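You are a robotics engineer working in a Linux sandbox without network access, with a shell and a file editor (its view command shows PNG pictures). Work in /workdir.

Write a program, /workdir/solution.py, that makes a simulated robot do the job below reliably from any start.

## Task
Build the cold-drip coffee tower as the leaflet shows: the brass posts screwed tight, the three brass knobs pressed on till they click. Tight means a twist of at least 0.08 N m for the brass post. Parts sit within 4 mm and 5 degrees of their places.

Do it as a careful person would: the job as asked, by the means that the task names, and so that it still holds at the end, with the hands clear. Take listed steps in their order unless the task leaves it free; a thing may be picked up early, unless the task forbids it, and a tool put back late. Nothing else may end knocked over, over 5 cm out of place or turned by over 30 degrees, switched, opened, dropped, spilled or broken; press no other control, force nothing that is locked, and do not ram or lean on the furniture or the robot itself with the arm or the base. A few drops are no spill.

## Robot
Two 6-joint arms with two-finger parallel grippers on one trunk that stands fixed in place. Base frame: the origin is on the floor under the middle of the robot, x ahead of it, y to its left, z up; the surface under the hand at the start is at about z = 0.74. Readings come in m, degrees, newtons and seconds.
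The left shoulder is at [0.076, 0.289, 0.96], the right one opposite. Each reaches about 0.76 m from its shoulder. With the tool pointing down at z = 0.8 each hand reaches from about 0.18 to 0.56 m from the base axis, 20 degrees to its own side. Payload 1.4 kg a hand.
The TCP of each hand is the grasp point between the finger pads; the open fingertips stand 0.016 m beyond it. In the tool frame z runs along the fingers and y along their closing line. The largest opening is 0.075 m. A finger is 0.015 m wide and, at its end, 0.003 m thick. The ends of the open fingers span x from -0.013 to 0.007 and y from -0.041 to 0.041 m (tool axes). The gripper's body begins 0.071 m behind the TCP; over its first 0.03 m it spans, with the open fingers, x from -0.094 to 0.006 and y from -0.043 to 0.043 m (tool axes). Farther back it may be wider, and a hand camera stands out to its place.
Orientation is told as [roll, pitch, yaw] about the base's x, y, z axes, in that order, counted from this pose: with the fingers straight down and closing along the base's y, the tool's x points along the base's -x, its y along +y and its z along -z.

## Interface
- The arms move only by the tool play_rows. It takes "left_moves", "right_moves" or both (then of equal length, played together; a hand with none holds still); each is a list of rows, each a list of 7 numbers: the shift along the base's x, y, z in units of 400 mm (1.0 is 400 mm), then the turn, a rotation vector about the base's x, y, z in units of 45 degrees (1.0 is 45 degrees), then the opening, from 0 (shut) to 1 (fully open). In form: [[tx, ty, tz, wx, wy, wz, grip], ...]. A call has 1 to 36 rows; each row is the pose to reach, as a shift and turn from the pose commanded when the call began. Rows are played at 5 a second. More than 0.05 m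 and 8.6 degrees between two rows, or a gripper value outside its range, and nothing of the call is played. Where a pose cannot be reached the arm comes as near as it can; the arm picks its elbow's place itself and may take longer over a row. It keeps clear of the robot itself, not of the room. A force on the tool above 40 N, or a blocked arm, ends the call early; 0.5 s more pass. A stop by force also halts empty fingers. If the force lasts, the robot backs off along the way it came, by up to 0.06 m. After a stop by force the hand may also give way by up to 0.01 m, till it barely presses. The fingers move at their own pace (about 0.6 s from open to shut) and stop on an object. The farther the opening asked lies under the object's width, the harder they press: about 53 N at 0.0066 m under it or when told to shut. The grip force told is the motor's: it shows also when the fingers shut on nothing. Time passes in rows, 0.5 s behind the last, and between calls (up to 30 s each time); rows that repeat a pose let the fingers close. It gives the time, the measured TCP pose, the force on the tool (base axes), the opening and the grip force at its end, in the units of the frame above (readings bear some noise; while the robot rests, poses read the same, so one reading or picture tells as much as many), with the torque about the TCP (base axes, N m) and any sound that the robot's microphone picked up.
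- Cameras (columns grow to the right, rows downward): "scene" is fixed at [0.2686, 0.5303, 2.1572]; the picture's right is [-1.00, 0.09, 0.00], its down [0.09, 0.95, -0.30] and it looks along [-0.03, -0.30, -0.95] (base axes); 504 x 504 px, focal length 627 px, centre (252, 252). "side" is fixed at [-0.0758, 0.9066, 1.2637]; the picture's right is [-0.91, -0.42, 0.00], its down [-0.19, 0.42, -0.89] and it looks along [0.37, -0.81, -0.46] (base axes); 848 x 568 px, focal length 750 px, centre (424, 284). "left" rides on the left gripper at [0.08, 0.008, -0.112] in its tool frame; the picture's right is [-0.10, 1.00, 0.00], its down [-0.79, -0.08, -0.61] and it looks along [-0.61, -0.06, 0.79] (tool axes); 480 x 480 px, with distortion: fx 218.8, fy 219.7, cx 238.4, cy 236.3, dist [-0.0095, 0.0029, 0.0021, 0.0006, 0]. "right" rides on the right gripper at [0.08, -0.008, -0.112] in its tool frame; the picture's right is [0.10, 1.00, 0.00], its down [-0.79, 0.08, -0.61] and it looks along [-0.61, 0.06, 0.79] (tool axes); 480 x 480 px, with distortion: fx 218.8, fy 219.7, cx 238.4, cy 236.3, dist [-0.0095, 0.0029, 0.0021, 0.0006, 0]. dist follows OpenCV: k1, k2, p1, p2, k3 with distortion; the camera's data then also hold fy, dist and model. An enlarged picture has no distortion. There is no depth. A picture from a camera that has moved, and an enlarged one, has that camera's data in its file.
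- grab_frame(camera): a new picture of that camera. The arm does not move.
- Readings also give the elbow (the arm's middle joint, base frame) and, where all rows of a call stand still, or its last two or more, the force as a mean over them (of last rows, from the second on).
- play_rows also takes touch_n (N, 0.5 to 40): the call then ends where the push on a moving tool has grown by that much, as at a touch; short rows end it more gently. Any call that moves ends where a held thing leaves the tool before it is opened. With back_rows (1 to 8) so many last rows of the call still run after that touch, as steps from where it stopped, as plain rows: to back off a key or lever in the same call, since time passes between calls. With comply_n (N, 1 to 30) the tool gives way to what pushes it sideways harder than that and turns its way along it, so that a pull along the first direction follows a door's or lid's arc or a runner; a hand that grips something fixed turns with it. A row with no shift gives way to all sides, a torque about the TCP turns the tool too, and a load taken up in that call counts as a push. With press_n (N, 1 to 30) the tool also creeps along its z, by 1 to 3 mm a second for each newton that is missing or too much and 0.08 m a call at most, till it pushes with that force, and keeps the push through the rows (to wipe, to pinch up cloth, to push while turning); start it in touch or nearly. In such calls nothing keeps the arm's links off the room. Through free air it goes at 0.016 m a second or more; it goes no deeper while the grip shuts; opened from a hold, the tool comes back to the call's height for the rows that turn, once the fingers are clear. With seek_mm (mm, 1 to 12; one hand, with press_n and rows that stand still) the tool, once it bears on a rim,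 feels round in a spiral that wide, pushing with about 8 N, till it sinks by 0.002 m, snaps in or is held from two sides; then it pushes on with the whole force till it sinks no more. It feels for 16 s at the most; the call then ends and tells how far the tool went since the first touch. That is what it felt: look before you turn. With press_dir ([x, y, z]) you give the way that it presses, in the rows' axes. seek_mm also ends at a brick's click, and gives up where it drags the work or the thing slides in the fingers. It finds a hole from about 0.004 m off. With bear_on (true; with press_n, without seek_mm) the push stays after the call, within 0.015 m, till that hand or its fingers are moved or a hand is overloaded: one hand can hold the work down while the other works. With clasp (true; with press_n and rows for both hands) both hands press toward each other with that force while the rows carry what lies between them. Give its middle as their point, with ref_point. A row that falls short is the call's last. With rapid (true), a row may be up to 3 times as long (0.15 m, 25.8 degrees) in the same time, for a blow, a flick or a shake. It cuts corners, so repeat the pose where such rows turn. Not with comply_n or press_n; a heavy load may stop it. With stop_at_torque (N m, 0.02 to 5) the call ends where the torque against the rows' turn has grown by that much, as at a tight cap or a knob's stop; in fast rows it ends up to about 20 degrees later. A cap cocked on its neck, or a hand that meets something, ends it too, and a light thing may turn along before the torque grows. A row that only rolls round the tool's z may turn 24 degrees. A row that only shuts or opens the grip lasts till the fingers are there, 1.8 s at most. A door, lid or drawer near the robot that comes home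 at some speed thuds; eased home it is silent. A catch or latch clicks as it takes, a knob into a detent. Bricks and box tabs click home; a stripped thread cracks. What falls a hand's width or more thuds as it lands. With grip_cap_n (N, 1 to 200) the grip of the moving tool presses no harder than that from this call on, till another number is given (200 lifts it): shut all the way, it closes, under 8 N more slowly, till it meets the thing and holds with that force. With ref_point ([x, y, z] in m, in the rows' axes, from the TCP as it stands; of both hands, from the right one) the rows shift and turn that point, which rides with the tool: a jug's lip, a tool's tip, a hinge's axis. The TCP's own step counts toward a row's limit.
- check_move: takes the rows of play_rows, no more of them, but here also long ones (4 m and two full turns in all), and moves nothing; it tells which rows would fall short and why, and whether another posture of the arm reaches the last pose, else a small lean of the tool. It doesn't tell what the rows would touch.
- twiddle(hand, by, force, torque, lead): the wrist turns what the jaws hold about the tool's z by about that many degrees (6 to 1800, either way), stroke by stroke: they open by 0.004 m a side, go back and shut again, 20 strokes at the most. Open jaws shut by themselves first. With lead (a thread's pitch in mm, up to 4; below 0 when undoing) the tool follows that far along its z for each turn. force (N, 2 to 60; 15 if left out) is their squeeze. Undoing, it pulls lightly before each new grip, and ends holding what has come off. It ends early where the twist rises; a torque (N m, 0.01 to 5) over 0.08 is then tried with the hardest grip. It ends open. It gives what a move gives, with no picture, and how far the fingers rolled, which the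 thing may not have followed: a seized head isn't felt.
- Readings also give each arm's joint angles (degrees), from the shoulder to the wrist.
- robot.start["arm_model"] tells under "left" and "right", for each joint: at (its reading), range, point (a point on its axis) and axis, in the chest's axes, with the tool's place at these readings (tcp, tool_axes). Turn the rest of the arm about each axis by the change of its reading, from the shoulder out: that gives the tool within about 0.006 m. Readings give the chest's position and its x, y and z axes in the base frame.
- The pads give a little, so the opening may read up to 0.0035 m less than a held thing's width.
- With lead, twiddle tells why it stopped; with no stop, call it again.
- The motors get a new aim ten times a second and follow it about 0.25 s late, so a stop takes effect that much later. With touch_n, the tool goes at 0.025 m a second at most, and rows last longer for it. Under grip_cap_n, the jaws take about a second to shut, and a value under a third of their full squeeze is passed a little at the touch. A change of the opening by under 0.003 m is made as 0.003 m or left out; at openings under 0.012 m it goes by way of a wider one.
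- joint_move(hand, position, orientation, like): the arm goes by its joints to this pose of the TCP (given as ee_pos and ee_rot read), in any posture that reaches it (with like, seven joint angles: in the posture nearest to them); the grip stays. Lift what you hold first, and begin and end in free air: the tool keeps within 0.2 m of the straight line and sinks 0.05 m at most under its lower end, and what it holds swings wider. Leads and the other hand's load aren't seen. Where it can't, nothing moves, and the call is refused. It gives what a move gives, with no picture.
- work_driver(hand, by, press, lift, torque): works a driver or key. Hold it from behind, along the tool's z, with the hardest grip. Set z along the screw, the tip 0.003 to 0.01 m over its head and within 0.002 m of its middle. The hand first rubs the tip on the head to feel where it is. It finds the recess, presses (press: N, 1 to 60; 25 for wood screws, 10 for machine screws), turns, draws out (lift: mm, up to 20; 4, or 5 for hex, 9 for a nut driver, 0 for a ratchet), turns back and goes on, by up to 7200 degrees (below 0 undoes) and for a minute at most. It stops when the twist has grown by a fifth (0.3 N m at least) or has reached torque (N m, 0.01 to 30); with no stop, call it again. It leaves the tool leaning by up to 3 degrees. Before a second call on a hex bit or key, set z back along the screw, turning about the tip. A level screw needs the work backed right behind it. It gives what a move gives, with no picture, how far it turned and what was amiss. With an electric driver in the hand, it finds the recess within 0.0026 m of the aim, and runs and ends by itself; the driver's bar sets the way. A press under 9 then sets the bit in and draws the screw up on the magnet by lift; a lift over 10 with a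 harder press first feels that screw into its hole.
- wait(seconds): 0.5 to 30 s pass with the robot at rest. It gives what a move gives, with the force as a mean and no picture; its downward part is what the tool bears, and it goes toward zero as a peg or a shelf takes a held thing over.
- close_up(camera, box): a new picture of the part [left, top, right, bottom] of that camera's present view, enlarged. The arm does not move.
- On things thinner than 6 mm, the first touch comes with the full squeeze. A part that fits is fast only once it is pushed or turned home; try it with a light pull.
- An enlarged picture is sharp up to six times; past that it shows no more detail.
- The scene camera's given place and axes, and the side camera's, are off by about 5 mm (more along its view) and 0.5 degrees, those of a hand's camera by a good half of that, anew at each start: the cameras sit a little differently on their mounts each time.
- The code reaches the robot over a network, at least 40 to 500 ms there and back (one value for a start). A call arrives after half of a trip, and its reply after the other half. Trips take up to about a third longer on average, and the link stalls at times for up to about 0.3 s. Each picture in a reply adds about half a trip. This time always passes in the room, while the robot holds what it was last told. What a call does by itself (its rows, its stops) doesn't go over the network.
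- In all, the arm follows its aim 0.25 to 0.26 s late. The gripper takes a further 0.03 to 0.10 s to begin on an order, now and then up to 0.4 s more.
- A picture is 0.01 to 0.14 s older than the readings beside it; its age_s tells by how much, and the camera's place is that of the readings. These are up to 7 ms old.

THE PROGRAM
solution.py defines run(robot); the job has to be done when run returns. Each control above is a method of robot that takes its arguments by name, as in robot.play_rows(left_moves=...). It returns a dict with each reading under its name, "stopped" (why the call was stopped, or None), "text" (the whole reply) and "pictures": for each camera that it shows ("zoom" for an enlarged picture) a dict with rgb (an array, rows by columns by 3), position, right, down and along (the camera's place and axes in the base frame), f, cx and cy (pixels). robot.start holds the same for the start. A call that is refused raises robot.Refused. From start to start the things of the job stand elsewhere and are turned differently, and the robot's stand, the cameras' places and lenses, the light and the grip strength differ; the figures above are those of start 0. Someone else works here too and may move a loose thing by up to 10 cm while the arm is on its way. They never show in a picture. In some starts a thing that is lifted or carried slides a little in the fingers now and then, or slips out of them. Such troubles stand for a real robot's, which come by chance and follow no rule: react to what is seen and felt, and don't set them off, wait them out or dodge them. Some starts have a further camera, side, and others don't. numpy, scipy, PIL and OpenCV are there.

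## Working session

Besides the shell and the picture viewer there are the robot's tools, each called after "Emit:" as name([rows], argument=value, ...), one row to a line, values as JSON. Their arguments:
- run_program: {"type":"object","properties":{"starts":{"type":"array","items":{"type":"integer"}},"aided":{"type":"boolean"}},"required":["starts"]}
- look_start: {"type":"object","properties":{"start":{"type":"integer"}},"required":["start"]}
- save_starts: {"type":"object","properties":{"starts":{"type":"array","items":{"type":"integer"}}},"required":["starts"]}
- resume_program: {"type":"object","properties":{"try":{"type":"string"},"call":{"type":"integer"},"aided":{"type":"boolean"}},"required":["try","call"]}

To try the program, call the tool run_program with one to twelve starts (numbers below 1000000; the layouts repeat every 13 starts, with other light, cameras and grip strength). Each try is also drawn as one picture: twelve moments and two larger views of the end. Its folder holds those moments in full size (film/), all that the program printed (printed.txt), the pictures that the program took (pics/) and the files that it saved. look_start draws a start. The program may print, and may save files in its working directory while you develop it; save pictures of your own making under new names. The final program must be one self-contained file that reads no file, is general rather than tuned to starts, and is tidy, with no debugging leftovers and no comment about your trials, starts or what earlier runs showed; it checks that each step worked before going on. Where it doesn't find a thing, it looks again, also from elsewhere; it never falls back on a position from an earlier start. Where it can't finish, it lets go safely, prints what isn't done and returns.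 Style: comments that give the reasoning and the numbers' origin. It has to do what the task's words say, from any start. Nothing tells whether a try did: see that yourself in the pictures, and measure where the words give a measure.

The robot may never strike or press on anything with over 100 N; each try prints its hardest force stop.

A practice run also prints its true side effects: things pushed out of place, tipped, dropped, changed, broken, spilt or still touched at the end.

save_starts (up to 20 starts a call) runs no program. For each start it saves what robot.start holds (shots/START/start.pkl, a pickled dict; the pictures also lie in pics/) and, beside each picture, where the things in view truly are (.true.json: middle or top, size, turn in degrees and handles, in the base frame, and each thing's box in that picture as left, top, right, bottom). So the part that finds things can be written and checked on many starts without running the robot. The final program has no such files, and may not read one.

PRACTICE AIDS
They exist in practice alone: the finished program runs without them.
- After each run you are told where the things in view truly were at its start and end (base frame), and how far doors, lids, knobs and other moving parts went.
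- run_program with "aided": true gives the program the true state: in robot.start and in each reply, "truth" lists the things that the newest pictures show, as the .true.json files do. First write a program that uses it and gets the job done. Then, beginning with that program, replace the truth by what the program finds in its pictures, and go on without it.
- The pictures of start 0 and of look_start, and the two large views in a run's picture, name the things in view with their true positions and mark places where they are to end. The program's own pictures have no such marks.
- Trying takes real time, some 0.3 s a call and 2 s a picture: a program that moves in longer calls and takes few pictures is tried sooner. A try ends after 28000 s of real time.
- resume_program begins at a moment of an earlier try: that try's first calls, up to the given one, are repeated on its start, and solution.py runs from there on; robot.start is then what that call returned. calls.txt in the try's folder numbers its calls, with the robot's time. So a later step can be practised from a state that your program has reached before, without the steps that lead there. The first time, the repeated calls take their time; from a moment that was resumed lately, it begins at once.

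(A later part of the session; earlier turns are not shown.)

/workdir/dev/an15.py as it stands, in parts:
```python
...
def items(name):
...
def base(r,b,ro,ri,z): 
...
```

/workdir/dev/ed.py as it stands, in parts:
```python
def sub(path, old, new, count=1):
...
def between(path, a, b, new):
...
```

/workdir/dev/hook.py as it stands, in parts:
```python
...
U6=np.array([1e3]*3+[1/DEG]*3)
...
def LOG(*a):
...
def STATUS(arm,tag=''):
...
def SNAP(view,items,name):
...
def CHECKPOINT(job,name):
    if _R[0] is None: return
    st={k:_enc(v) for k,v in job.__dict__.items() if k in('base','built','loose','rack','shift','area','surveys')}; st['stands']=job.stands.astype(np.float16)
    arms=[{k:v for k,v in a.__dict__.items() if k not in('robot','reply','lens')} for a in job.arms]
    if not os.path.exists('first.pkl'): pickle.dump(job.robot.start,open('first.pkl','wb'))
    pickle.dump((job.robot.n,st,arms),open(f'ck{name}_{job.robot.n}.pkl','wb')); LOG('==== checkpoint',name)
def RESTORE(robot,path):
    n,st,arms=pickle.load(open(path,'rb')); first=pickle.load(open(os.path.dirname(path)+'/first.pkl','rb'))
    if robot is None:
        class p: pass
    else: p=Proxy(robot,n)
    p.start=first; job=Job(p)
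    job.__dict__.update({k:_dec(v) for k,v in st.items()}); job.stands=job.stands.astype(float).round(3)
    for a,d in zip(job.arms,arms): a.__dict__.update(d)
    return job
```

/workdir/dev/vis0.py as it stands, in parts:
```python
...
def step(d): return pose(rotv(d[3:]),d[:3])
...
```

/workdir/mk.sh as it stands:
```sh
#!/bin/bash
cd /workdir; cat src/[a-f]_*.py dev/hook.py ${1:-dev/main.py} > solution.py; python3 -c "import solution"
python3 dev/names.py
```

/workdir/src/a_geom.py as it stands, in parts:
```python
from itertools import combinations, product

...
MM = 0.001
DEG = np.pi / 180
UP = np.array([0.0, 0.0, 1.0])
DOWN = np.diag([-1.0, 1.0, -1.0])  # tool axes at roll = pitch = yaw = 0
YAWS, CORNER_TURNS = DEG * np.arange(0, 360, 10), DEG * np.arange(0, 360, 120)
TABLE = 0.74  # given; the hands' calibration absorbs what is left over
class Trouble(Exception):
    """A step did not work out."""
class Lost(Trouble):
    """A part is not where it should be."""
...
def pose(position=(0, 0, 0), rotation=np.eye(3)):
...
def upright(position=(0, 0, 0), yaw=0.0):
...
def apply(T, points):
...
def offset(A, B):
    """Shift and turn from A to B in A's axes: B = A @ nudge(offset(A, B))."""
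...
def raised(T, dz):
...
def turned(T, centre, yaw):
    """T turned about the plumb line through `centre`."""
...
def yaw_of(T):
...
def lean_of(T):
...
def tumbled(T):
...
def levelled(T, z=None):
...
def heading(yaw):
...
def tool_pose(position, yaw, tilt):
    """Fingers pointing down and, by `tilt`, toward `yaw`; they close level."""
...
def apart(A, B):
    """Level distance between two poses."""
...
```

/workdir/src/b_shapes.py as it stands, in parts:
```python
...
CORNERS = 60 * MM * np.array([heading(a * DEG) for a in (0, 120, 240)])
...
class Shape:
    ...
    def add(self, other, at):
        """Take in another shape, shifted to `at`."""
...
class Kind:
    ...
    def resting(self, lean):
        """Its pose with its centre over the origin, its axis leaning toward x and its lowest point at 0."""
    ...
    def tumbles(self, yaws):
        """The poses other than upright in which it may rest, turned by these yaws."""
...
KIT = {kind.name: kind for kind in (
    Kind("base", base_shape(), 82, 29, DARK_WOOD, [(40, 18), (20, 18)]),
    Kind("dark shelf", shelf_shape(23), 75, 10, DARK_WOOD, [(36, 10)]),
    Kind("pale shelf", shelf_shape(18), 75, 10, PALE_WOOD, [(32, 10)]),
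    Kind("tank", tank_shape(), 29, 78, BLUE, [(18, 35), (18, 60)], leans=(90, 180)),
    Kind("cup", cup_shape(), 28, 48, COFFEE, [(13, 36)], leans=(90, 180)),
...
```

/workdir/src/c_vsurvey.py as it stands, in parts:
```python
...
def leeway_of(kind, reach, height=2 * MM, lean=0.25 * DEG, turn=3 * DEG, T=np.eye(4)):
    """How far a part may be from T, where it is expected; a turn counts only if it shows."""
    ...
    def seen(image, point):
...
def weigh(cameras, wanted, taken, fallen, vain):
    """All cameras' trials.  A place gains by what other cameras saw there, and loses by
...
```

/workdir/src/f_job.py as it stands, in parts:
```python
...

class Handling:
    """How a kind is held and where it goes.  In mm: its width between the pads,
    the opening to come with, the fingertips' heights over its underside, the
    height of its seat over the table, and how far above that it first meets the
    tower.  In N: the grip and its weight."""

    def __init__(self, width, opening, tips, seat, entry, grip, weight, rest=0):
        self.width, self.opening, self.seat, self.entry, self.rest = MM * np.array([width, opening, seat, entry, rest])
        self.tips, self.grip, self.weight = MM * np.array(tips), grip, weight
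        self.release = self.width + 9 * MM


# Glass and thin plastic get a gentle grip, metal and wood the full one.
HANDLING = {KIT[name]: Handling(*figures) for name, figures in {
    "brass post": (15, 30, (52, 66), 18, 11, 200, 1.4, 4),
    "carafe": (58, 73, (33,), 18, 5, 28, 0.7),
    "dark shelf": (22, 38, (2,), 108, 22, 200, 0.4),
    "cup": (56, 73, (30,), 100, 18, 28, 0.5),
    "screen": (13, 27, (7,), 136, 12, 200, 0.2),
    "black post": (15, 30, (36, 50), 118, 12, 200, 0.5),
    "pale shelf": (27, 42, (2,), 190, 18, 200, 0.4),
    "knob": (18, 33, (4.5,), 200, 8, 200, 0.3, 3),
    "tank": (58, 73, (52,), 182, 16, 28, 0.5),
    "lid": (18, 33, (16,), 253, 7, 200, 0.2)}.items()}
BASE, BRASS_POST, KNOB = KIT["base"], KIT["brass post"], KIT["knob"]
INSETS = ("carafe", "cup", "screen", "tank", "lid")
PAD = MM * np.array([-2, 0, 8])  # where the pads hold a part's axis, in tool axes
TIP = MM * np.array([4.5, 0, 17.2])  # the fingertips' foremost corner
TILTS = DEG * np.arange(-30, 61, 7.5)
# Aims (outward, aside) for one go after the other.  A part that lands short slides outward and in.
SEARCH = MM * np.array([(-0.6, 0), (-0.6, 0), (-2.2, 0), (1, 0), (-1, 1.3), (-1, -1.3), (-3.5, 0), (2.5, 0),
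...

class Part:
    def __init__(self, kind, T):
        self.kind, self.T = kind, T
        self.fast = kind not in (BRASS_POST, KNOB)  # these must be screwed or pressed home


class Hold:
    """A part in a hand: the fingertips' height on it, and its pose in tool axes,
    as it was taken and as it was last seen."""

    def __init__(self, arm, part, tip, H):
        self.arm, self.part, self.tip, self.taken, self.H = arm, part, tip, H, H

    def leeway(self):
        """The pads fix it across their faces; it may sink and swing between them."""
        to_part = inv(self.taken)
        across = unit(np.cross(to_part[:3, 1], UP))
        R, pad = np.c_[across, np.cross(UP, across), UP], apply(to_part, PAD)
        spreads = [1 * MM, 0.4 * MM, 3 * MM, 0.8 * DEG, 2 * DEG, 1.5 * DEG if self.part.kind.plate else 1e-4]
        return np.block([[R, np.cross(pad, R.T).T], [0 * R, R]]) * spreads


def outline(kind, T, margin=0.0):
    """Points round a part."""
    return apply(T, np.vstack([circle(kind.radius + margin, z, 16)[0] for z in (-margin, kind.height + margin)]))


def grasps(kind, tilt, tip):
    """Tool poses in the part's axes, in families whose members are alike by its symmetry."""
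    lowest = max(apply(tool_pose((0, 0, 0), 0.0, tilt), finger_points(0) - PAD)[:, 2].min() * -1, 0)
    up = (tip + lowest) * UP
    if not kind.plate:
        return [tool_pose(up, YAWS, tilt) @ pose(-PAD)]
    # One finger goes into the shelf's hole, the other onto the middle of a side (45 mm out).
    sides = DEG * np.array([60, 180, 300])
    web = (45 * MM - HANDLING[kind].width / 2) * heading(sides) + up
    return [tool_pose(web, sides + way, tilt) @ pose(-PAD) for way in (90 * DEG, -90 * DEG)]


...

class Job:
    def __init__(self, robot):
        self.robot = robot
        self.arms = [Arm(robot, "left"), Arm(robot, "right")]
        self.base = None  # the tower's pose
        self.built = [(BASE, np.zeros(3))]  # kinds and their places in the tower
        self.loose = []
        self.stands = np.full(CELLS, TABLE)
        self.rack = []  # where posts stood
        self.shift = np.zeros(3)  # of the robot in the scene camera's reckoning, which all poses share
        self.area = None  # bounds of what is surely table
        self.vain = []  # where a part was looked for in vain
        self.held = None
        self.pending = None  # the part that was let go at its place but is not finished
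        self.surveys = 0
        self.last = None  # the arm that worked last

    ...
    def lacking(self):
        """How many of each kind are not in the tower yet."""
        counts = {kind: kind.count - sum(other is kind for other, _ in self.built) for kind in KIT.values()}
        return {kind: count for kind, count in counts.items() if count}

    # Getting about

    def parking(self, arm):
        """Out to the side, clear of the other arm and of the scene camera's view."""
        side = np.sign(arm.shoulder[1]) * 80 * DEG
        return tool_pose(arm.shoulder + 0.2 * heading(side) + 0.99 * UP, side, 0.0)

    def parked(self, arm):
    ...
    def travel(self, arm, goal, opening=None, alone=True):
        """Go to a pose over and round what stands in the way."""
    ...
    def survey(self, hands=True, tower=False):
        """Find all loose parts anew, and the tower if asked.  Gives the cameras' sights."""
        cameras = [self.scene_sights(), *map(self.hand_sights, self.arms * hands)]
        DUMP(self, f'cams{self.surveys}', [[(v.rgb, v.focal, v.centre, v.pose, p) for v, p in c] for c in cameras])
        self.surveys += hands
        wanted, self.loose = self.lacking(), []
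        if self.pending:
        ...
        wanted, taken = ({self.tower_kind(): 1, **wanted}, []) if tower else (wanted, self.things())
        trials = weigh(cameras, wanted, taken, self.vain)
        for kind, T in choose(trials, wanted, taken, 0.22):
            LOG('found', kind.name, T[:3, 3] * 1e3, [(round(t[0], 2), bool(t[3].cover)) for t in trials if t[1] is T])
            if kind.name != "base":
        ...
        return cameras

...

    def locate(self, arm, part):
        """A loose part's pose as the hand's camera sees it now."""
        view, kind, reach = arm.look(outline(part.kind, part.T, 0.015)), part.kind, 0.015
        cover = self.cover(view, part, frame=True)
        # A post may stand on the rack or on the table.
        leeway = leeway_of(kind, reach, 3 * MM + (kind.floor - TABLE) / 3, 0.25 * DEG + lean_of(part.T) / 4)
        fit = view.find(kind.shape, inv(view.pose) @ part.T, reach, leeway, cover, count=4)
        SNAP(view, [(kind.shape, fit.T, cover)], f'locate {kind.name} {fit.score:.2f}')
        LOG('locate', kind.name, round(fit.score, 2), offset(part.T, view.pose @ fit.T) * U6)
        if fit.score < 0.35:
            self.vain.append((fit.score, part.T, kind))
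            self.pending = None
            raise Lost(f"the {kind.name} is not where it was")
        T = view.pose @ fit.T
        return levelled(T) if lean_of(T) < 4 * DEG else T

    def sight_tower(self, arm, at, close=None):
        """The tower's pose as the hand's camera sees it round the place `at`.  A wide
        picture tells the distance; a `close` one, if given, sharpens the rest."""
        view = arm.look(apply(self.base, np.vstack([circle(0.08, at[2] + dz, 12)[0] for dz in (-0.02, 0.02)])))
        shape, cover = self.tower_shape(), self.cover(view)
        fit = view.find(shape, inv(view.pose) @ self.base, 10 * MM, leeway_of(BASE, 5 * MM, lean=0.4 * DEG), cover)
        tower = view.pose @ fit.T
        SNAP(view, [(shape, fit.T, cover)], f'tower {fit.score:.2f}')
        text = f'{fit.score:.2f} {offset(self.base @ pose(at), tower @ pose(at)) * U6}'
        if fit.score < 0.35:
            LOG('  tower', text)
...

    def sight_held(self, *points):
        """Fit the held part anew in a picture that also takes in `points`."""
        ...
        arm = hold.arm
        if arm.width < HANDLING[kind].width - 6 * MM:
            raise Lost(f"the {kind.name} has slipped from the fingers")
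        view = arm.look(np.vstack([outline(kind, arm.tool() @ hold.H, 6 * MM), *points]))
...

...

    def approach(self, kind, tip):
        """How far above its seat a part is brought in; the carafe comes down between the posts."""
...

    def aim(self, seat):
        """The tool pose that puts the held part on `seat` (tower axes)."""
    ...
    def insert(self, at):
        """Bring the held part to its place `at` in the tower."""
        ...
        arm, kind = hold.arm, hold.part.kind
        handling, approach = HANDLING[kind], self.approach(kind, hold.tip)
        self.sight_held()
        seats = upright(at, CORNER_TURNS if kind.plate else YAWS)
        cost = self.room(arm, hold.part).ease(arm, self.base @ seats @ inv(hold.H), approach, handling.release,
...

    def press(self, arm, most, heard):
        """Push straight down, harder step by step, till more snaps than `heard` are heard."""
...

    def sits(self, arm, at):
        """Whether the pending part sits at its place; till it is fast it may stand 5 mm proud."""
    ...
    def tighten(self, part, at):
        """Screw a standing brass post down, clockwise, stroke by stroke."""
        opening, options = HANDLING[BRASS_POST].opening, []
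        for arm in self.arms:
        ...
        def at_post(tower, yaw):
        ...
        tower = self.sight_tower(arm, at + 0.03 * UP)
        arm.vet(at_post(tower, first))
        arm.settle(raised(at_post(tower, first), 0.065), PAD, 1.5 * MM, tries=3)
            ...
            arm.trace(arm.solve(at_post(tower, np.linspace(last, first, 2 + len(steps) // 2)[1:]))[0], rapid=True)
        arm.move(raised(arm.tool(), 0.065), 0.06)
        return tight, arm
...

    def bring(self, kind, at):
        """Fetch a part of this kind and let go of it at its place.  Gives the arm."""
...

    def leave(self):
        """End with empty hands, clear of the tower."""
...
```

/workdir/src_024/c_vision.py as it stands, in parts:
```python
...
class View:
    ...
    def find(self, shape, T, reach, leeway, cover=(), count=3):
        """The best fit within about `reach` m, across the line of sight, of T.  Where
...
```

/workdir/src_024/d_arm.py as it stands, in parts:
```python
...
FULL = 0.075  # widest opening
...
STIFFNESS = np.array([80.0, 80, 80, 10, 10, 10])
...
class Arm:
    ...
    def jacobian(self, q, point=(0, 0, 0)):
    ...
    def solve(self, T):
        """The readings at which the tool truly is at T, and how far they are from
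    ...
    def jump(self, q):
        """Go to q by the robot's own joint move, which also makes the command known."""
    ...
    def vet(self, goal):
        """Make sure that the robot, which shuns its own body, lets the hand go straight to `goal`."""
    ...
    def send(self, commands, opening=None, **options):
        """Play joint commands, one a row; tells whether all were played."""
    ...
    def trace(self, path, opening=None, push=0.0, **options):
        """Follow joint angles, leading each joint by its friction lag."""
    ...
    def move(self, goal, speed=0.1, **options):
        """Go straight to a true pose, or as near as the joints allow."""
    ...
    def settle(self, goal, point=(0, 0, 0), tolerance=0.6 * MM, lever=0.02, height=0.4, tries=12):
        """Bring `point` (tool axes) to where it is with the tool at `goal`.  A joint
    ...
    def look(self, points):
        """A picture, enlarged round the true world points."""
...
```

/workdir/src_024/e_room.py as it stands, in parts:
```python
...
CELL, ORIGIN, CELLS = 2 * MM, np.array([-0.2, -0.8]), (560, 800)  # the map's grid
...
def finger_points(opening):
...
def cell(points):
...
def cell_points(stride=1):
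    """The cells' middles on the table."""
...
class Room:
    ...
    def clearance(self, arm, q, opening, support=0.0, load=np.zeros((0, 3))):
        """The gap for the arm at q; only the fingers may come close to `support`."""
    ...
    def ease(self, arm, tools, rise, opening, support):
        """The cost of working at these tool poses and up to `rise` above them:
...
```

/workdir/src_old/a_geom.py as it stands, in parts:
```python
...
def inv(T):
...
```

```bash
cd /workdir; cat > /tmp/e2.py <<'E'
exec(open('dev/ed.py').read())
J='src/f_job.py'
sub('src/a_geom.py','from itertools','from copy import copy\nfrom itertools')
between(J,'class Handling:','BASE, BRASS_POST, KNOB =','''class Handling:
    """How a kind is held and where it goes.  In mm: its width between the pads, the
    fingertips' heights over its underside, the height of its seat over the table, how
    far above that it first meets the tower, and where it rests till it is driven
    home.  In N: the grip and its weight."""

    def __init__(self, width, tips, seat, entry, rest, grip, weight):
        self.width, self.seat, self.entry, self.rest = MM * np.array([width, seat, entry, rest])
        self.tips, self.grip, self.weight = MM * np.array(tips), grip, weight
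        self.release = self.width + 9 * MM


# In the leaflet's order.  Glass and thin plastic get a gentle grip, metal and wood the full one.
HANDLING = {KIT[name]: Handling(*figures) for name, figures in {
    "brass post": (15, (52, 66), 18, 11, 4, 200, 1.4),
    "carafe": (58, (33,), 18, 5, 0, 28, 0.7),
    "dark shelf": (22, (2,), 108, 22, 0, 200, 0.4),
    "cup": (56, (30,), 100, 18, 0, 28, 0.5),
    "screen": (13, (7,), 136, 12, 0, 200, 0.2),
    "black post": (15, (36, 50), 118, 12, 0, 200, 0.5),
    "pale shelf": (27, (2,), 190, 18, 0, 200, 0.4),
    "knob": (18, (4.5,), 200, 8, 3, 200, 0.3),
    "tank": (58, (52,), 182, 16, 0, 28, 0.5),
    "lid": (18, (16,), 253, 7, 0, 200, 0.2)}.items()}
# A part that has tumbled is taken at this height on its axis, where it is this wide (mm).
# From this lean (degrees) it falls upright by itself, with a good margin.
RIGHTING = {KIT[name]: np.array(figures) * (MM, MM, DEG) for name, figures in {
    "brass post": (66, 15, 0), "black post": (56, 15, 0), "knob": (12.5, 18, 15), "carafe": (32, 58, 12),
    "cup": (33, 56, 12), "tank": (48, 58, 6), "screen": (1, 47, 50), "lid": (9, 58, 48)}.items()}
''')
sub(J,'TILTS = DEG * np.arange(-30, 61, 7.5)\n','TILTS, WIDE_TILTS = DEG * np.arange(-30, 61, 7.5), DEG * np.arange(-60, 76, 5)\n')
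between(J,'class Part:','    def leeway(self):','''class Part:
    def __init__(self, kind, T):
        self.kind, self.T = kind, T
        self.fast = kind not in (BRASS_POST, KNOB)  # these must be screwed or pressed home

    def width(self):
        return RIGHTING[self.kind][1] if tumbled(self.T) else HANDLING[self.kind].width

    def grasps(self):
        """(tilt, family of grasps) for all ways to take it as it rests."""
        kind, T = self.kind, self.T
        if not tumbled(T):
            return [(tilt, family) for tilt, tip in product(TILTS, HANDLING[kind].tips)
                    for family in grasps(kind, tilt, tip)]
        # The fingers close level and across its axis, 2.5 mm over the table at the least.
        x, y, z = apply(T, RIGHTING[kind][0] * UP)
        floor = apply(T, kind.hull)[:, 2].min() + 2.5 * MM
        ways = YAWS if T[2, 2] < -0.9 else np.arctan2(T[1, 2], T[0, 2]) + np.array([0, np.pi])
        return [(tilt, inv(T) @ tool_pose((x, y, max(z, floor + overhang(tilt))), half, tilt) @ pose(-PAD))
                for tilt in WIDE_TILTS for half in np.split(ways, 2)]


class Hold:
    """A part in a hand: its width there, the lean at which it rested, and its
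    pose in tool axes, as it was taken and as it was last seen."""

    def __init__(self, arm, part, H):
        self.arm, self.part, self.width, self.taken, self.H = arm, part, part.width(), H, H
        up = (arm.tool() @ H)[2]
        self.lean = np.arctan2(-up[0], up[2]) * tumbled(part.T)

    def empty(self):
        return self.arm.width < self.width - 6 * MM

    def rise(self, T=np.eye(4)):
        return rise_of(self.part.kind, inv(self.H), T)

''')
between(J,'def grasps(kind, tilt, tip):','class Job:','''def opening_for(width):
    return min(width + 15 * MM, FULL - 2 * MM)


def overhang(tilt):
    """How far the fingertips reach below the pads' middle."""
    return -apply(tool_pose((0, 0, 0), 0.0, tilt), finger_points(0) - PAD)[:, 2].min()


def grasps(kind, tilt, tip):
    """Tool poses in an upright part's axes, in families whose members are alike by its symmetry."""
    up = (tip + overhang(tilt)) * UP
    if not kind.plate:
        return [tool_pose(up, YAWS, tilt) @ pose(-PAD)]
    # One finger goes into the shelf's hole, the other onto the middle of a side (45 mm out).
    sides = DEG * np.array([60, 180, 300])
    web = (45 * MM - HANDLING[kind].width / 2) * heading(sides) + up
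    return [tool_pose(web, sides + way, tilt) @ pose(-PAD) for way in (90 * DEG, -90 * DEG)]


def squared(kind, grasp):
    """The same grasp, a round part's axes being spun so that the fingers close along their y."""
    return grasp if kind.plate else upright(yaw=np.arctan2(grasp[0, 1], grasp[1, 1])) @ grasp


def rise_of(kind, grasp, T=np.eye(4)):
    """How far the hand must go up for its fingertips to pass over a part that rests as at T."""
    return max(apply(T, kind.hull)[:, 2].max() - apply(T @ grasp, finger_points(0))[:, 2].min(), 0.01) + 0.015


def rests(kind, spots, lean=0.0):
    """Poses for a part at each of these spots, turned all ways."""
    return spots[..., None, :, :] @ upright(yaw=CORNER_TURNS if kind.plate else YAWS) @ kind.resting(lean)


''')
sub(J,'''        self.vain = []  # where a part was looked for in vain
''','''        self.vain = []  # where a part was looked for in vain
        self.fallen = set()  # kinds of which one went astray, and may have tumbled
''')
sub(J,'''        return {kind: count for kind, count in counts.items() if count}
''','''        return {kind: count for kind, count in counts.items() if count}

    def places(self, kind):
        """A kind's free places in the tower.  The far corner comes first, so that
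        the hand need not reach over a done one."""
        places = (CORNERS if kind.count > 1 else np.zeros((1, 3))) + HANDLING[kind].seat * UP
        places = [at for at in places if all(other is not kind or norm(at - used) > MM for other, used in self.built)]
        return sorted(places, key=lambda at: -apply(self.base, at)[0])
''')
sub(J,'weigh(cameras, wanted, taken, self.vain)','weigh(cameras, wanted, taken, self.fallen, self.vain)')
sub(J,"LOG('found', kind.name, T[:3, 3] * 1e3,","LOG('found', kind.name, (T @ kind.centre)[:3, 3] * 1e3, 'lean %.0f yaw %.0f' % (lean_of(T) / DEG, np.arctan2(T[1, 2], T[0, 2]) / DEG * tumbled(T)),")
between(J,'    def locate(self, arm, part):','    def sight_tower(','''    def locate(self, arm, part):
        """A loose part's pose as the hand's camera sees it now."""
        view, kind, reach = arm.look(outline(part.kind, part.T, 0.015)), part.kind, 0.015
        cover, guesses = self.cover(view, part, frame=True), [part.T]
        if kind in self.fallen and part is not self.pending:
            spot = upright((*(part.T @ kind.centre)[:2, 3], TABLE), np.arctan2(part.T[1, 2], part.T[0, 2]))
            guesses += [spot @ T for T in [np.eye(4)] * tumbled(part.T).item() + kind.tumbles(YAWS[::3])]

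        def fit_at(T):
            # A post may stand on the rack or on the table.
            height = 3 * MM + (kind.floor - TABLE) / 3 * (not tumbled(T))
            leeway = leeway_of(kind, reach, height, 0.25 * DEG + lean_of(T) / 4 * (not tumbled(T)),
                               (10 if tumbled(T) else 3) * DEG, T)
            return view.find(kind.shape, inv(view.pose) @ T, reach, leeway, cover, count=4)
        fit, *others = map(fit_at, guesses)
        fit = max([fit, *others], key=lambda other: other.score + 0.02 * (other is fit))
        T = view.pose @ fit.T
        SNAP(view, [(kind.shape, fit.T, cover)], f'locate {kind.name} {fit.score:.2f}')
        LOG('locate', kind.name, round(fit.score, 2), offset(part.T, T) * U6, np.array([f.score for f in others]))
        if fit.score < 0.35:
            self.vain.append((fit.score, part.T, kind))
            self.pending = None
            raise Lost(f"the {kind.name} is not where it was")
        return levelled(T) if lean_of(T) < 4 * DEG else T

''')
sub(J,'if arm.width < HANDLING[kind].width - 6 * MM:\n            raise Lost(f"the {kind.name} has slipped','if hold.empty():\n            raise Lost(f"the {kind.name} has slipped')
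between(J,'    def approach(self, kind, tip):','    def aim(self, seat):','''    def approach(self, kind, grasp):
        """How far above its seat a part is brought in; the carafe comes down between the posts."""
        return 0.13 if kind.name == "carafe" else max(HANDLING[kind].entry + 0.02, rise_of(kind, grasp))

    def options(self, part):
        """All ways to take a part: (cost, arm, family of grasps, its easiest)."""
        kind, T, found = part.kind, part.T, []
        support = max(apply(T, kind.hull)[:, 2].min(), TABLE)
        for arm in self.arms:
            room = self.room(arm, part)
            for tilt, family in part.grasps():
                cost = room.ease(arm, T @ family, rise_of(kind, family[0], T), opening_for(part.width()), support)
                found.append((cost.min() + (tilt / (45 * DEG) - 0.3) ** 2, arm, family, family[cost.argmin()]))
        return found

    def plan(self, part, later=None):
        """The easiest way to bring a part toward its place: (cost, arm, grasp in the part's axes, poses
        on the table to put it down and take it anew, or None).  With `later`, the job as it
        will stand then, the part is only to be put where it will be handy."""
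        if tumbled(part.T):
            return self.plan_righting(part)
        kind, handling, options, then = part.kind, HANDLING[part.kind], self.options(part), later or self
        seat = self.base @ pose(then.places(kind)[0])
        support = seat[2, 3] + handling.entry * (not kind.plate)
        rooms = {(job, arm): job.room(arm, part) for job in {self, then} for arm in self.arms}
        puts = [rooms[then, arm].ease(arm, seat @ family, self.approach(kind, grasp), handling.release, support).min()
                for _, arm, family, grasp in options]
        plans = [(np.inf if later else take + put, arm, grasp, None) for (take, arm, _, grasp), put in zip(options, puts)]
        if min(plan[0] for plan in plans) > 2 and len(spots := self.free_spots(part)):
            takes = [option[0] for option in options]
            there = {job: [rooms[job, arm].ease(arm, spots[:, None] @ family, rise_of(kind, grasp),
                                                opening_for(handling.width), TABLE).min(1)
                           if take < min(takes) + 3 or put < min(puts) + 3 else np.full(len(spots), np.inf)
                           for (take, arm, family, grasp), put in zip(options, puts)] for job in {self, then}}
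            onward = np.min([cost + put for cost, put in zip(there[then], puts)], axis=0) + 1.5  # for the extra handling
            plans += [(take + min(cost + onward), arm, grasp, rests(kind, spots[np.argmin(cost + onward)]))
                      for (take, arm, _, grasp), cost in zip(options, there[self])]
        return min(plans, key=lambda plan: plan[0])

    def plan_righting(self, part):
        """The same for a part that has tumbled.  The hand pitches it by a right angle or so and
        puts it down; failing that it only lays it where that will be easier."""
        kind, lean, spots = part.kind, lean_of(part.T), self.free_spots(part)
        steps = [(90 * DEG, 0)] if lean > 160 * DEG else [(0.0, 0), (RIGHTING[kind][2], 0.5)]
        rooms, plans = {arm: self.room(arm, part) for arm in self.arms}, [(np.inf, None, None, None)]
        for take, arm, _, grasp in self.options(part):
            held = squared(kind, grasp)
            for (goal, extra), sense in product([*steps, (lean, 6)], (1, -1)):
                rest = kind.resting(sense * goal)
                if take < np.inf and len(spots) and apply(rest @ held, finger_points(0))[:, 2].min() > MM:
                    poses = rests(kind, spots, sense * goal)
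                    cost = rooms[arm].ease(arm, poses @ held, rise_of(kind, held, rest), opening_for(part.width()), TABLE)
                    plans.append((take + extra + cost.min(), arm, grasp, poses[cost.min(1).argmin()]))
        return min(plans, key=lambda plan: plan[0])

    def free_spots(self, part, shun=0.0):
        """Poses on bare table, well apart, amid the places where the parts stood; `shun` m more from the tower."""
        grid, extent = cell_points(5).reshape(-1, 3), part.kind.extent(part.T)
        grid = grid[(grid[:, :2] @ self.area[:, :2].T + self.area[:, 2]).max(1) < -extent / 2]
        bare = np.uint8(self.room(self.arms[0], part).heights < TABLE + MM)
        free = np.minimum(CELL * cv2.distanceTransform(bare, cv2.DIST_L2, 3)[cell(grid)],
                          norm(grid - self.base[:3, 3], axis=1) - BASE.radius - shun) - extent
        spots = []
        while len(spots) < 14 and free.max() > 0.015:
            spots.append(grid[free.argmax()])
            free[norm(grid - spots[-1], axis=1) < 0.06] = 0
        return upright(np.reshape(spots, (-1, 3)), yaw_of(part.T) * part.kind.plate)

    # Handling

    def descend(self, arm, goal, rise):
        """Take the open hand straight down to `goal` from `rise` above it."""
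        arm.vet(goal)
        arm.settle(raised(goal, rise), PAD, 1.5 * MM, tries=3)
        arm.move(goal, 0.06)

    def grip(self, arm, goal, part, force):
        """Settle the open hand at `goal` and close it on a part."""
        error = arm.settle(goal, PAD, 1.0 * MM, height=0.7, tries=6)
        error > 1.5 * MM and LOG('  settle', error * 1e3)
        if error > 5 * MM:
            raise Trouble(f"the fingers do not get round the {part.kind.name}")
        arm.grip(0, grip_cap_n=force)
        STATUS(arm, '  gripped')
        if abs(arm.width - part.width()) > 5 * MM:
            raise Trouble(f"the fingers did not get the {part.kind.name}")

    def pick(self, part, later=None):
        """Take a part up.  Gives the poses to put it down at, if it cannot go straight to its place."""
        kind, handling = part.kind, HANDLING[part.kind]
        for _ in range(4):
            cost, arm, grasp, poses = self.plan(part, later)
            if cost == np.inf:
                raise Trouble(f"no grasp of the {kind.name} suits both its places")
            LOG('PICK', kind.name, arm.side, 'cost %.2f tilt %.0f' % (cost, np.arcsin(-(part.T @ grasp)[2, 0]) / DEG), part.T[:3, 3] * 1e3, 'lean %.0f' % (lean_of(part.T) / DEG), '' if poses is None else 'to lean %.0f' % (lean_of(poses[0]) / DEG))
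            rise = rise_of(kind, grasp, part.T)
            self.travel(arm, raised(part.T @ grasp, rise), opening_for(part.width()))
            before, part.T = part.T, self.locate(arm, part)
            if apart(before, part.T) < 8 * MM and norm(offset(before, part.T)[3:]) < 8 * DEG:
                break
        else:
            raise Trouble(f"the {kind.name} is seen differently each time")
        self.descend(arm, part.T @ grasp, rise)
        self.grip(arm, part.T @ grasp, part, handling.grip)
        # The closing pads bring the part to their middle.
        H = inv(arm.tool()) @ part.T
        H[1, 3] = inv(grasp)[1, 3] if kind.plate else H[1, 3] - apply(H, apply(grasp, PAD))[1]
        self.held, self.pending, arm.load = Hold(arm, part, inv(squared(kind, inv(H)))), None, handling.weight
        arm.move(raised(arm.tool(), rise), 0.05)
        STATUS(arm, '  lifted')
        return poses

    def set_down(self, poses):
        """Put the held part on the table, at the easiest of these poses."""
        hold = self.held
        arm, part, kind = hold.arm, hold.part, hold.part.kind
        self.sight_held()
        rise = max(map(hold.rise, poses[::max(len(poses) - 1, 1)]), default=0)
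        cost = self.room(arm, part).ease(arm, poses @ inv(hold.H), rise, opening_for(hold.width), TABLE)
        if cost.min(initial=np.inf) == np.inf:
            raise Trouble(f"there is no room to put the {kind.name} down")
        spot = poses[cost.argmin()]
        LOG('SET DOWN', kind.name, spot[:3, 3] * 1e3, cost.min(), 'tilt %.0f' % (np.arcsin(-(spot @ inv(hold.H))[2, 0]) / DEG))
        self.travel(arm, raised(spot @ inv(hold.H), rise))
        self.sight_held()
        goal, foot = spot @ inv(hold.H), hold.H[:3, 3]
        arm.vet(goal)
        arm.move(raised(goal, 8 * MM), 0.06)
        arm.settle(raised(goal, 6 * MM), foot, 1.5 * MM, tries=4)
        arm.move(raised(goal, -6 * MM), 0.015)  # heights are known to about 4 mm
        T = arm.tool() @ hold.H
        STATUS(arm, f'  set {offset(spot, T) * U6}')
        if lean_of(T) < 60 * DEG:  # it falls upright about its lowest point
            low = kind.hull[apply(T, kind.hull)[:, 2].argmin()]
            T = levelled(upright(apply(T, low), yaw_of(T)) @ pose(-low), TABLE)
        self.let_go(T, opening_for(hold.width))

''')
sub(J,'handling, approach = HANDLING[kind], self.approach(kind, hold.tip)','handling, approach = HANDLING[kind], self.approach(kind, inv(hold.H))')
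sub(J,'seats = upright(at, CORNER_TURNS if kind.plate else YAWS)','seats = rests(kind, pose(at))')
between(J,'    def press(self, arm, most, heard):','    def sits(self, arm, at):','''    def press(self, arm, heard):
        """Push the gripped knob straight down, harder step by step, till more snaps than `heard` are heard."""
        q, start = arm.q, arm.tool()
        # The pads hold about 28 N, which takes a command of 35.  The robot takes
        # a joint for blocked that trails its command by 12 degrees.
        most = min(35, 12 * DEG / abs(arm.jacobian(q)[2] / STIFFNESS).max())
        for push in [*np.linspace(8, most, 1 + int(most / 4)), most - 5, most]:
            if arm.snaps > heard or not arm.trace([q] * 2, push=push):
                break
            STATUS(arm, f'  push {push:.0f} {(arm.tool() - start)[:3, 3] * 1e3}')
        arm.move(raised(start, -MM))
        return arm.snaps > heard

    def press_home(self, part, at):
        """Take a knob that stands on its pin anew and press it.  At a tilt of
        10 degrees the push runs through the wrist and does not bend it."""
        opening, options = opening_for(part.width()), []
        for arm in self.arms:
            room = self.room(arm, part)
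            for tilt in DEG * np.arange(0, 36, 5):
                tools = pose(at) @ grasps(KNOB, tilt, 6 * MM)[0]
                cost = room.ease(arm, self.base @ tools, 0.03, opening, TABLE + at[2]) + (tilt / (12 * DEG) - 0.8) ** 2
                options.append((cost.min(), arm, tools[cost.argmin()]))
        cost, arm, tool = min(options, key=lambda option: option[0])
        if cost == np.inf:
            raise Trouble("neither hand can press the knob")
        LOG('PRESS HOME', arm.side, cost, np.arcsin(-tool[2, 0]) / DEG)
        self.travel(arm, raised(self.base @ tool, 0.03), opening)
        goal = self.sight_tower(arm, at) @ tool
        self.descend(arm, goal, 0.03)
        self.grip(arm, goal, part, HANDLING[KNOB].grip)
        snapped = self.press(arm, arm.snaps)
        arm.grip(opening)
        arm.move(raised(goal, 0.03), 0.05)
        return snapped, arm

    def let_go(self, T, opening):
        """Open the hand over a part that rests at T, and rise clear of it."""
        hold, self.held = self.held, None
        rise = hold.rise(hold.arm.tool() @ hold.H)
        hold.arm.load, hold.part.T = 0.0, T
        hold.arm.grip(opening)
        hold.arm.move(raised(hold.arm.tool(), rise), 0.06)

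''')
sub(J,'opening, options = HANDLING[BRASS_POST].opening, []','opening, options = opening_for(part.width()), []')
between(J,'        arm.vet(at_post(tower, first))','        arm.move(raised(arm.tool(), 0.065), 0.06)','''        self.descend(arm, at_post(tower, first), 0.065)
        steps = np.linspace(0, last - first, 2 + int((first - last) / (7.5 * DEG)))[1:]
        tight = False
        while total < 2400 * DEG:
            tower = self.sight_tower(arm, at + 0.03 * UP)
            self.grip(arm, at_post(tower, first), part, 30)
            start, centre = arm.tool(), apply(arm.tool(), PAD)
            path = arm.solve(raised(turned(start, centre, steps), steps / (2 * np.pi) * MM))[0]
            # The thread has about four turns.  Toward its end the twist is read every
            # 30 degrees, as going on with a tight post would turn the loose base.
            for piece in np.array_split(path, 1 + (total > 950 * DEG) * (len(path) // 4)):
                arm.trace(piece, push=1.0)
                total += abs(steps[0]) * len(piece)
                STATUS(arm, f'  stroke {total / DEG:.0f} lag {(arm.command - arm.q) / DEG}')
                if arm.moment[2] > 0.15:
                    break
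            # Friction adds up to 0.08 N m to the reading, so 0.18 proves the 0.08 asked for.
            if arm.moment[2] > 0.13 or total > 1300 * DEG:
                arm.send([arm.command], grip_cap_n=45)
                arm.trace(arm.solve(turned(arm.tool(), centre, DEG * np.array([-2, -4])))[0], push=1.0)
                STATUS(arm, f'  proof lag {(arm.command - arm.q) / DEG}')
                tight = arm.moment[2] > 0.18
            arm.grip(opening)
            if tight:
                break
            back = np.linspace(first + steps[np.argmin(norm(path - arm.q, axis=1))], first, 2 + len(steps) // 2)[1:]
            arm.trace(arm.solve(at_post(tower, back))[0], rapid=True)
''')
between(J,'    def bring(self, kind, at):','    def leave(self):','''    def clear_ahead(self):
        """Move the parts that the grown tower would put out of reach, while it is still low."""
        for part in self.loose:
            later, earlier = copy(self), list(HANDLING)[:list(HANDLING).index(part.kind)]
            later.built = self.built + [(kind, at) for kind in earlier for at in self.places(kind)]
            later.loose = [other for other in self.loose if other.kind not in earlier]
            then, now = (min(option[0] for option in job.options(part)) for job in (later, self))
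            then > 1.5 and LOG('ahead', part.kind.name, then, now)
            if then > now + 3 and self.plan(part, later)[0] < np.inf:
                self.set_down(self.pick(part, later))

    def make_room(self, part):
        """Move a neighbour away that keeps the fingers from a part."""
        for other in sorted(self.loose, key=lambda other: apart(other.T, part.T))[1:4]:
            without = copy(self)
            without.loose = [rest for rest in self.loose if rest is not other]
            if without.plan(part)[0] < np.inf and self.plan(other, self)[0] < np.inf:
                return self.set_down(self.pick(other, self))

    def bring(self, kind, at):
        """Fetch a part of this kind and let go of it at its place.  Gives the arm."""
        parts = [self.pending] if self.pending else [part for part in self.loose if part.kind is kind]
        if not parts:
            raise Lost(f"no {kind.name} is to be seen")
        cost, part = min(((self.plan(part)[0], part) for part in parts), key=lambda choice: choice[0])
        if cost == np.inf and not self.pending:
            self.make_room(part)
        for _ in range(5):
            poses = self.pick(part)
            if poses is None:
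                break
            self.set_down(poses)
        else:
            raise Trouble(f"the {kind.name} cannot be brought to the tower")
        arm = self.last = self.held.arm
        heard = arm.snaps
        self.insert(at)
        self.pending = part
        if kind is KNOB:
            part.fast = self.press(arm, heard)
        self.let_go(self.base @ pose(at), HANDLING[kind].release)
        return arm

    def return_to(self, at):
        """Bring a hand over the pending part, to look at it.  Gives the arm."""
        part = self.pending
        part.T = self.base @ pose(at)
        cost, arm, _, grasp = min(self.options(part), key=lambda option: option[0])
        if cost == np.inf:
            raise Trouble(f"neither hand gets to the {part.kind.name}")
        self.travel(arm, raised(part.T @ grasp, rise_of(part.kind, grasp)), opening_for(part.width()))
        return arm

    def fit_part(self, kind, at):
        """One step of the leaflet, or what a setback has left of it."""
        if not (self.pending and self.sits(self.return_to(at), at)):
            if not self.sits(self.bring(kind, at), at):
                raise Trouble(f"the {kind.name} does not sit right")
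        part = self.pending
        if not part.fast:
            part.fast, arm = (self.tighten if kind is BRASS_POST else self.press_home)(part, at)
            if not (self.sits(arm, at) and part.fast):
                part.fast = False
                raise Trouble(f"the {kind.name} does not get fast")
        self.loose.remove(part)
        self.built.append((kind, at))
        self.pending = None

    def free_hands(self, trouble=None):
        """After a setback: draw the hand back, and put down what it still holds."""
        hold = self.held
        if hold and hold.empty():
            part, self.held, hold.arm.load = hold.part, None, 0.0
            self.fallen.add(part.kind)
            # What falls from just over its place may well have landed on it.
            seat = self.base @ pose(self.places(part.kind)[0])
            if part.kind is self.due() and apart(hold.arm.tool() @ hold.H, seat) < 0.015:
                self.pending = part
            else:
                self.loose.remove(part)
        for arm in self.arms:
            if not self.parked(arm):
                if arm.opening == 0 and not self.held:
                    arm.grip(min(arm.width + 9 * MM, FULL))
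                if self.room(arm).clearance(arm, arm.q, arm.width) < 0.02:
                    arm.move(raised(arm.tool(), 0.065), 0.05)
        if self.held:
            self.pending, spots = None, self.free_spots(hold.part, 0.1 * isinstance(trouble, TowerLost))
            poses = np.stack([rests(hold.part.kind, spots, lean) for lean in {0.0, hold.lean}])
            self.set_down(poses.reshape(-1, 4, 4))

    def persist(self, step):
        """Do a step; after a setback put things in order and try again, seven times at most."""
        trouble, doubt = None, None
        for _ in range(8):
            try:
                if trouble:
                    self.free_hands(trouble)
                if doubt and self.area is not None:
                    self.fallen.add(self.due())
                    self.survey(tower=isinstance(doubt, TowerLost))
                doubt = None
                return step()
            except Trouble as error:
                LOG('!! SETBACK', repr(error))
                trouble = error
                if isinstance(error, Lost) and not isinstance(doubt, TowerLost):
                    doubt = error
        raise trouble

    def work(self):
        for arm in self.arms:
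            arm.jump(arm.solve(self.parking(arm))[0])
        self.persist(self.get_ready)
        self.persist(self.clear_ahead)
        self.build()

    def build(self):
        while kind := self.due():
            CHECKPOINT(self, f'{len(self.built):02d}')
            at = self.places(kind)[0]
            self.persist(lambda: self.fit_part(kind, at))

''')
sub(J,'''    def places(self, kind):''','''    def due(self):
        """The kind that the leaflet asks for next, if any."""
        return next((kind for kind in HANDLING if kind in self.lacking()), None)

    def places(self, kind):''')
sub('dev/hook.py',"'area','surveys')}","'area','surveys')}; st['fallen']=[k.name for k in job.fallen]")
sub('dev/hook.py',"job.stands=job.stands.astype(float).round(3)","job.stands=job.stands.astype(float).round(3); job.fallen={KIT[k] for k in job.fallen}")
E
python3 /tmp/e2.py && ./mk.sh
```

```text
attr? fit any 1073
```

```bash
cd /workdir && ls && wc -l src/*.py dev/hook.py dev/main.py && cat mk.sh && cat dev/hook.py dev/main.py
```

```text
dev
mk.sh
pics
rect_side.py
runs
shots
solution.py
src
src_016
src_017
src_024
src_old
start0
   120 src/a_geom.py
   224 src/b_shapes.py
   189 src/c_vision.py
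   154 src/c_vsurvey.py
   275 src/d_arm.py
   144 src/e_room.py
   881 src/f_job.py
    78 dev/hook.py
    12 dev/main.py
  2077 total
#!/bin/bash
cd /workdir; cat src/[a-f]_*.py dev/hook.py ${1:-dev/main.py} > solution.py; python3 -c "import solution"
python3 dev/names.py


# ---- development hooks (not part of the final program)
import pickle, time, os, functools, traceback, sys
np.set_printoptions(precision=2,suppress=True,linewidth=220,legacy='1.25')
U6=np.array([1e3]*3+[1/DEG]*3)
SHAPES={k:v.shape for k,v in KIT.items()}
_N=[0]; _R=[None]
def LOG(*a):
    r=_R[0]
    if r is None: return
    with open('log.txt','a') as f: print(f'[{r.n} {r.t:.0f}]',*a,file=f)
def STATUS(arm,tag=''):
    r=arm.reply; LOG(tag,'F',np.array(r.get(arm.side+'_mean force',r[arm.side+'_wrist_force'])),'M',arm.moment,'w %.1f g %.0f'%(arm.width*1e3,r[arm.side+'_grip_force']))
def overlay(view,items,k=1):
    im=cv2.resize(view.rgb[:,:,::-1],None,fx=k,fy=k,interpolation=cv2.INTER_CUBIC) if k!=1 else view.rgb[:,:,::-1].copy()
    for (shape,T,cover),col in zip(items,[(0,255,0),(255,0,255),(255,255,0),(0,0,255)]*9):
        P,W,u,n=view.edges(shape,T,cover)
        for p in u: cv2.circle(im,tuple(np.rint(((p+.5)*k-.5)*4).astype(int).tolist()),2,col,-1,cv2.LINE_AA,2)
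    return im
def SNAP(view,items,name):
    if _R[0] is None: return
    os.makedirs('dbg',exist_ok=True); n=_R[0].n
    im=overlay(view,items); cv2.putText(im,f'{n} {name}',(3,14),0,.45,(0,0,255),1)
    f=f'dbg/{n:04d}'
    while os.path.exists(f+'.jpg'): f+='b'
    cv2.imwrite(f+'.jpg',im)
    pickle.dump((view.pose,[(T,) for _,T,_ in items],name),open(f+'.pkl','wb'))
def DUMP(job,name,x): pickle.dump(x,open(name+'.pkl','wb'))
class Proxy:
    def __init__(s,robot,n=0): s.r=robot; s.n=n; s.start=robot.start; s.Refused=robot.Refused; s.t=robot.start['time']; _R[0]=s
    def __getattr__(s,k):
        f=getattr(s.r,k)
        def g(**kw):
            s.n+=1; r=f(**kw); s.t=r.get('time',s.t)
            if r.get('stopped'): LOG('!! STOPPED',r['stopped'][:90])
            if r.get('heard'): LOG('!! HEARD',r['heard'])
            if 'out of reach' in r.get('text',''): LOG('!! SHORT',r['text'][r['text'].index('out of reach'):][44:150].split(chr(10))[0])
            if k in('play_rows','joint_move'):
                with open('rec.pkl','ab') as o: pickle.dump((s.n,k,kw,{a:b for a,b in r.items() if a not in('pictures','text')}),o)
            return r
        return g
_take=Arm.take
def _take2(self,reply):
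    cmd=getattr(self,'_cmd',None); self._cmd=None; _take(self,reply)
    if _R[0] is not None and cmd is not None:
        with open('joints.pkl','ab') as o: pickle.dump((_R[0].n,self.side,cmd,self.q.copy(),self.play.copy()),o)
Arm.take=_take2
_send=Arm.send
def _send2(self,commands,*a,**k):
    self._cmd=np.array(commands)[-1]; return _send(self,commands,*a,**k)
Arm.send=_send2
def _enc(x):
    if isinstance(x,Kind): return ('KIND',x.name)
    if isinstance(x,Part): return ('PART',x.kind.name,x.T,{k:v for k,v in x.__dict__.items() if k not in('kind','T')})
    if isinstance(x,(list,tuple)): return type(x)(map(_enc,x))
    return x
def _dec(x):
    if isinstance(x,tuple) and x and isinstance(x[0],str) and x[0]=='KIND': return KIT[x[1]]
    if isinstance(x,tuple) and x and isinstance(x[0],str) and x[0]=='PART':
        p=Part(KIT[x[1]],x[2]); p.__dict__.update(x[3]); return p
    if isinstance(x,(list,tuple)): return type(x)(map(_dec,x))
    return x
def CHECKPOINT(job,name):
    if _R[0] is None: return
    st={k:_enc(v) for k,v in job.__dict__.items() if k in('base','built','loose','rack','shift','area','surveys')}; st['fallen']=[k.name for k in job.fallen]; st['stands']=job.stands.astype(np.float16)
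    arms=[{k:v for k,v in a.__dict__.items() if k not in('robot','reply','lens')} for a in job.arms]
    if not os.path.exists('first.pkl'): pickle.dump(job.robot.start,open('first.pkl','wb'))
    pickle.dump((job.robot.n,st,arms),open(f'ck{name}_{job.robot.n}.pkl','wb')); LOG('==== checkpoint',name)
def RESTORE(robot,path):
    n,st,arms=pickle.load(open(path,'rb')); first=pickle.load(open(os.path.dirname(path)+'/first.pkl','rb'))
    if robot is None:
        class p: pass
    else: p=Proxy(robot,n)
    p.start=first; job=Job(p)
    job.__dict__.update({k:_dec(v) for k,v in st.items()}); job.stands=job.stands.astype(float).round(3); job.fallen={KIT[k] for k in job.fallen}
    for a,d in zip(job.arms,arms): a.__dict__.update(d)
    return job


def run(robot):
    ck=open('/workdir/dev/resume.txt').read().strip() if robot.start['time']>1 else None
    try:
        job=RESTORE(robot,ck) if ck else Job(Proxy(robot))
        try: (job.build if ck else job.work)()
        except Trouble as e: LOG(traceback.format_exc()); print('FAILED at',len(job.built),repr(e)[:200])
        else: print('DONE',job.robot.t,'setbacks',open('log.txt').read().count('SETBACK'))
        job.leave()
    except Exception as e:
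        LOG(traceback.format_exc()); print('CRASH',repr(e)[:200])
```

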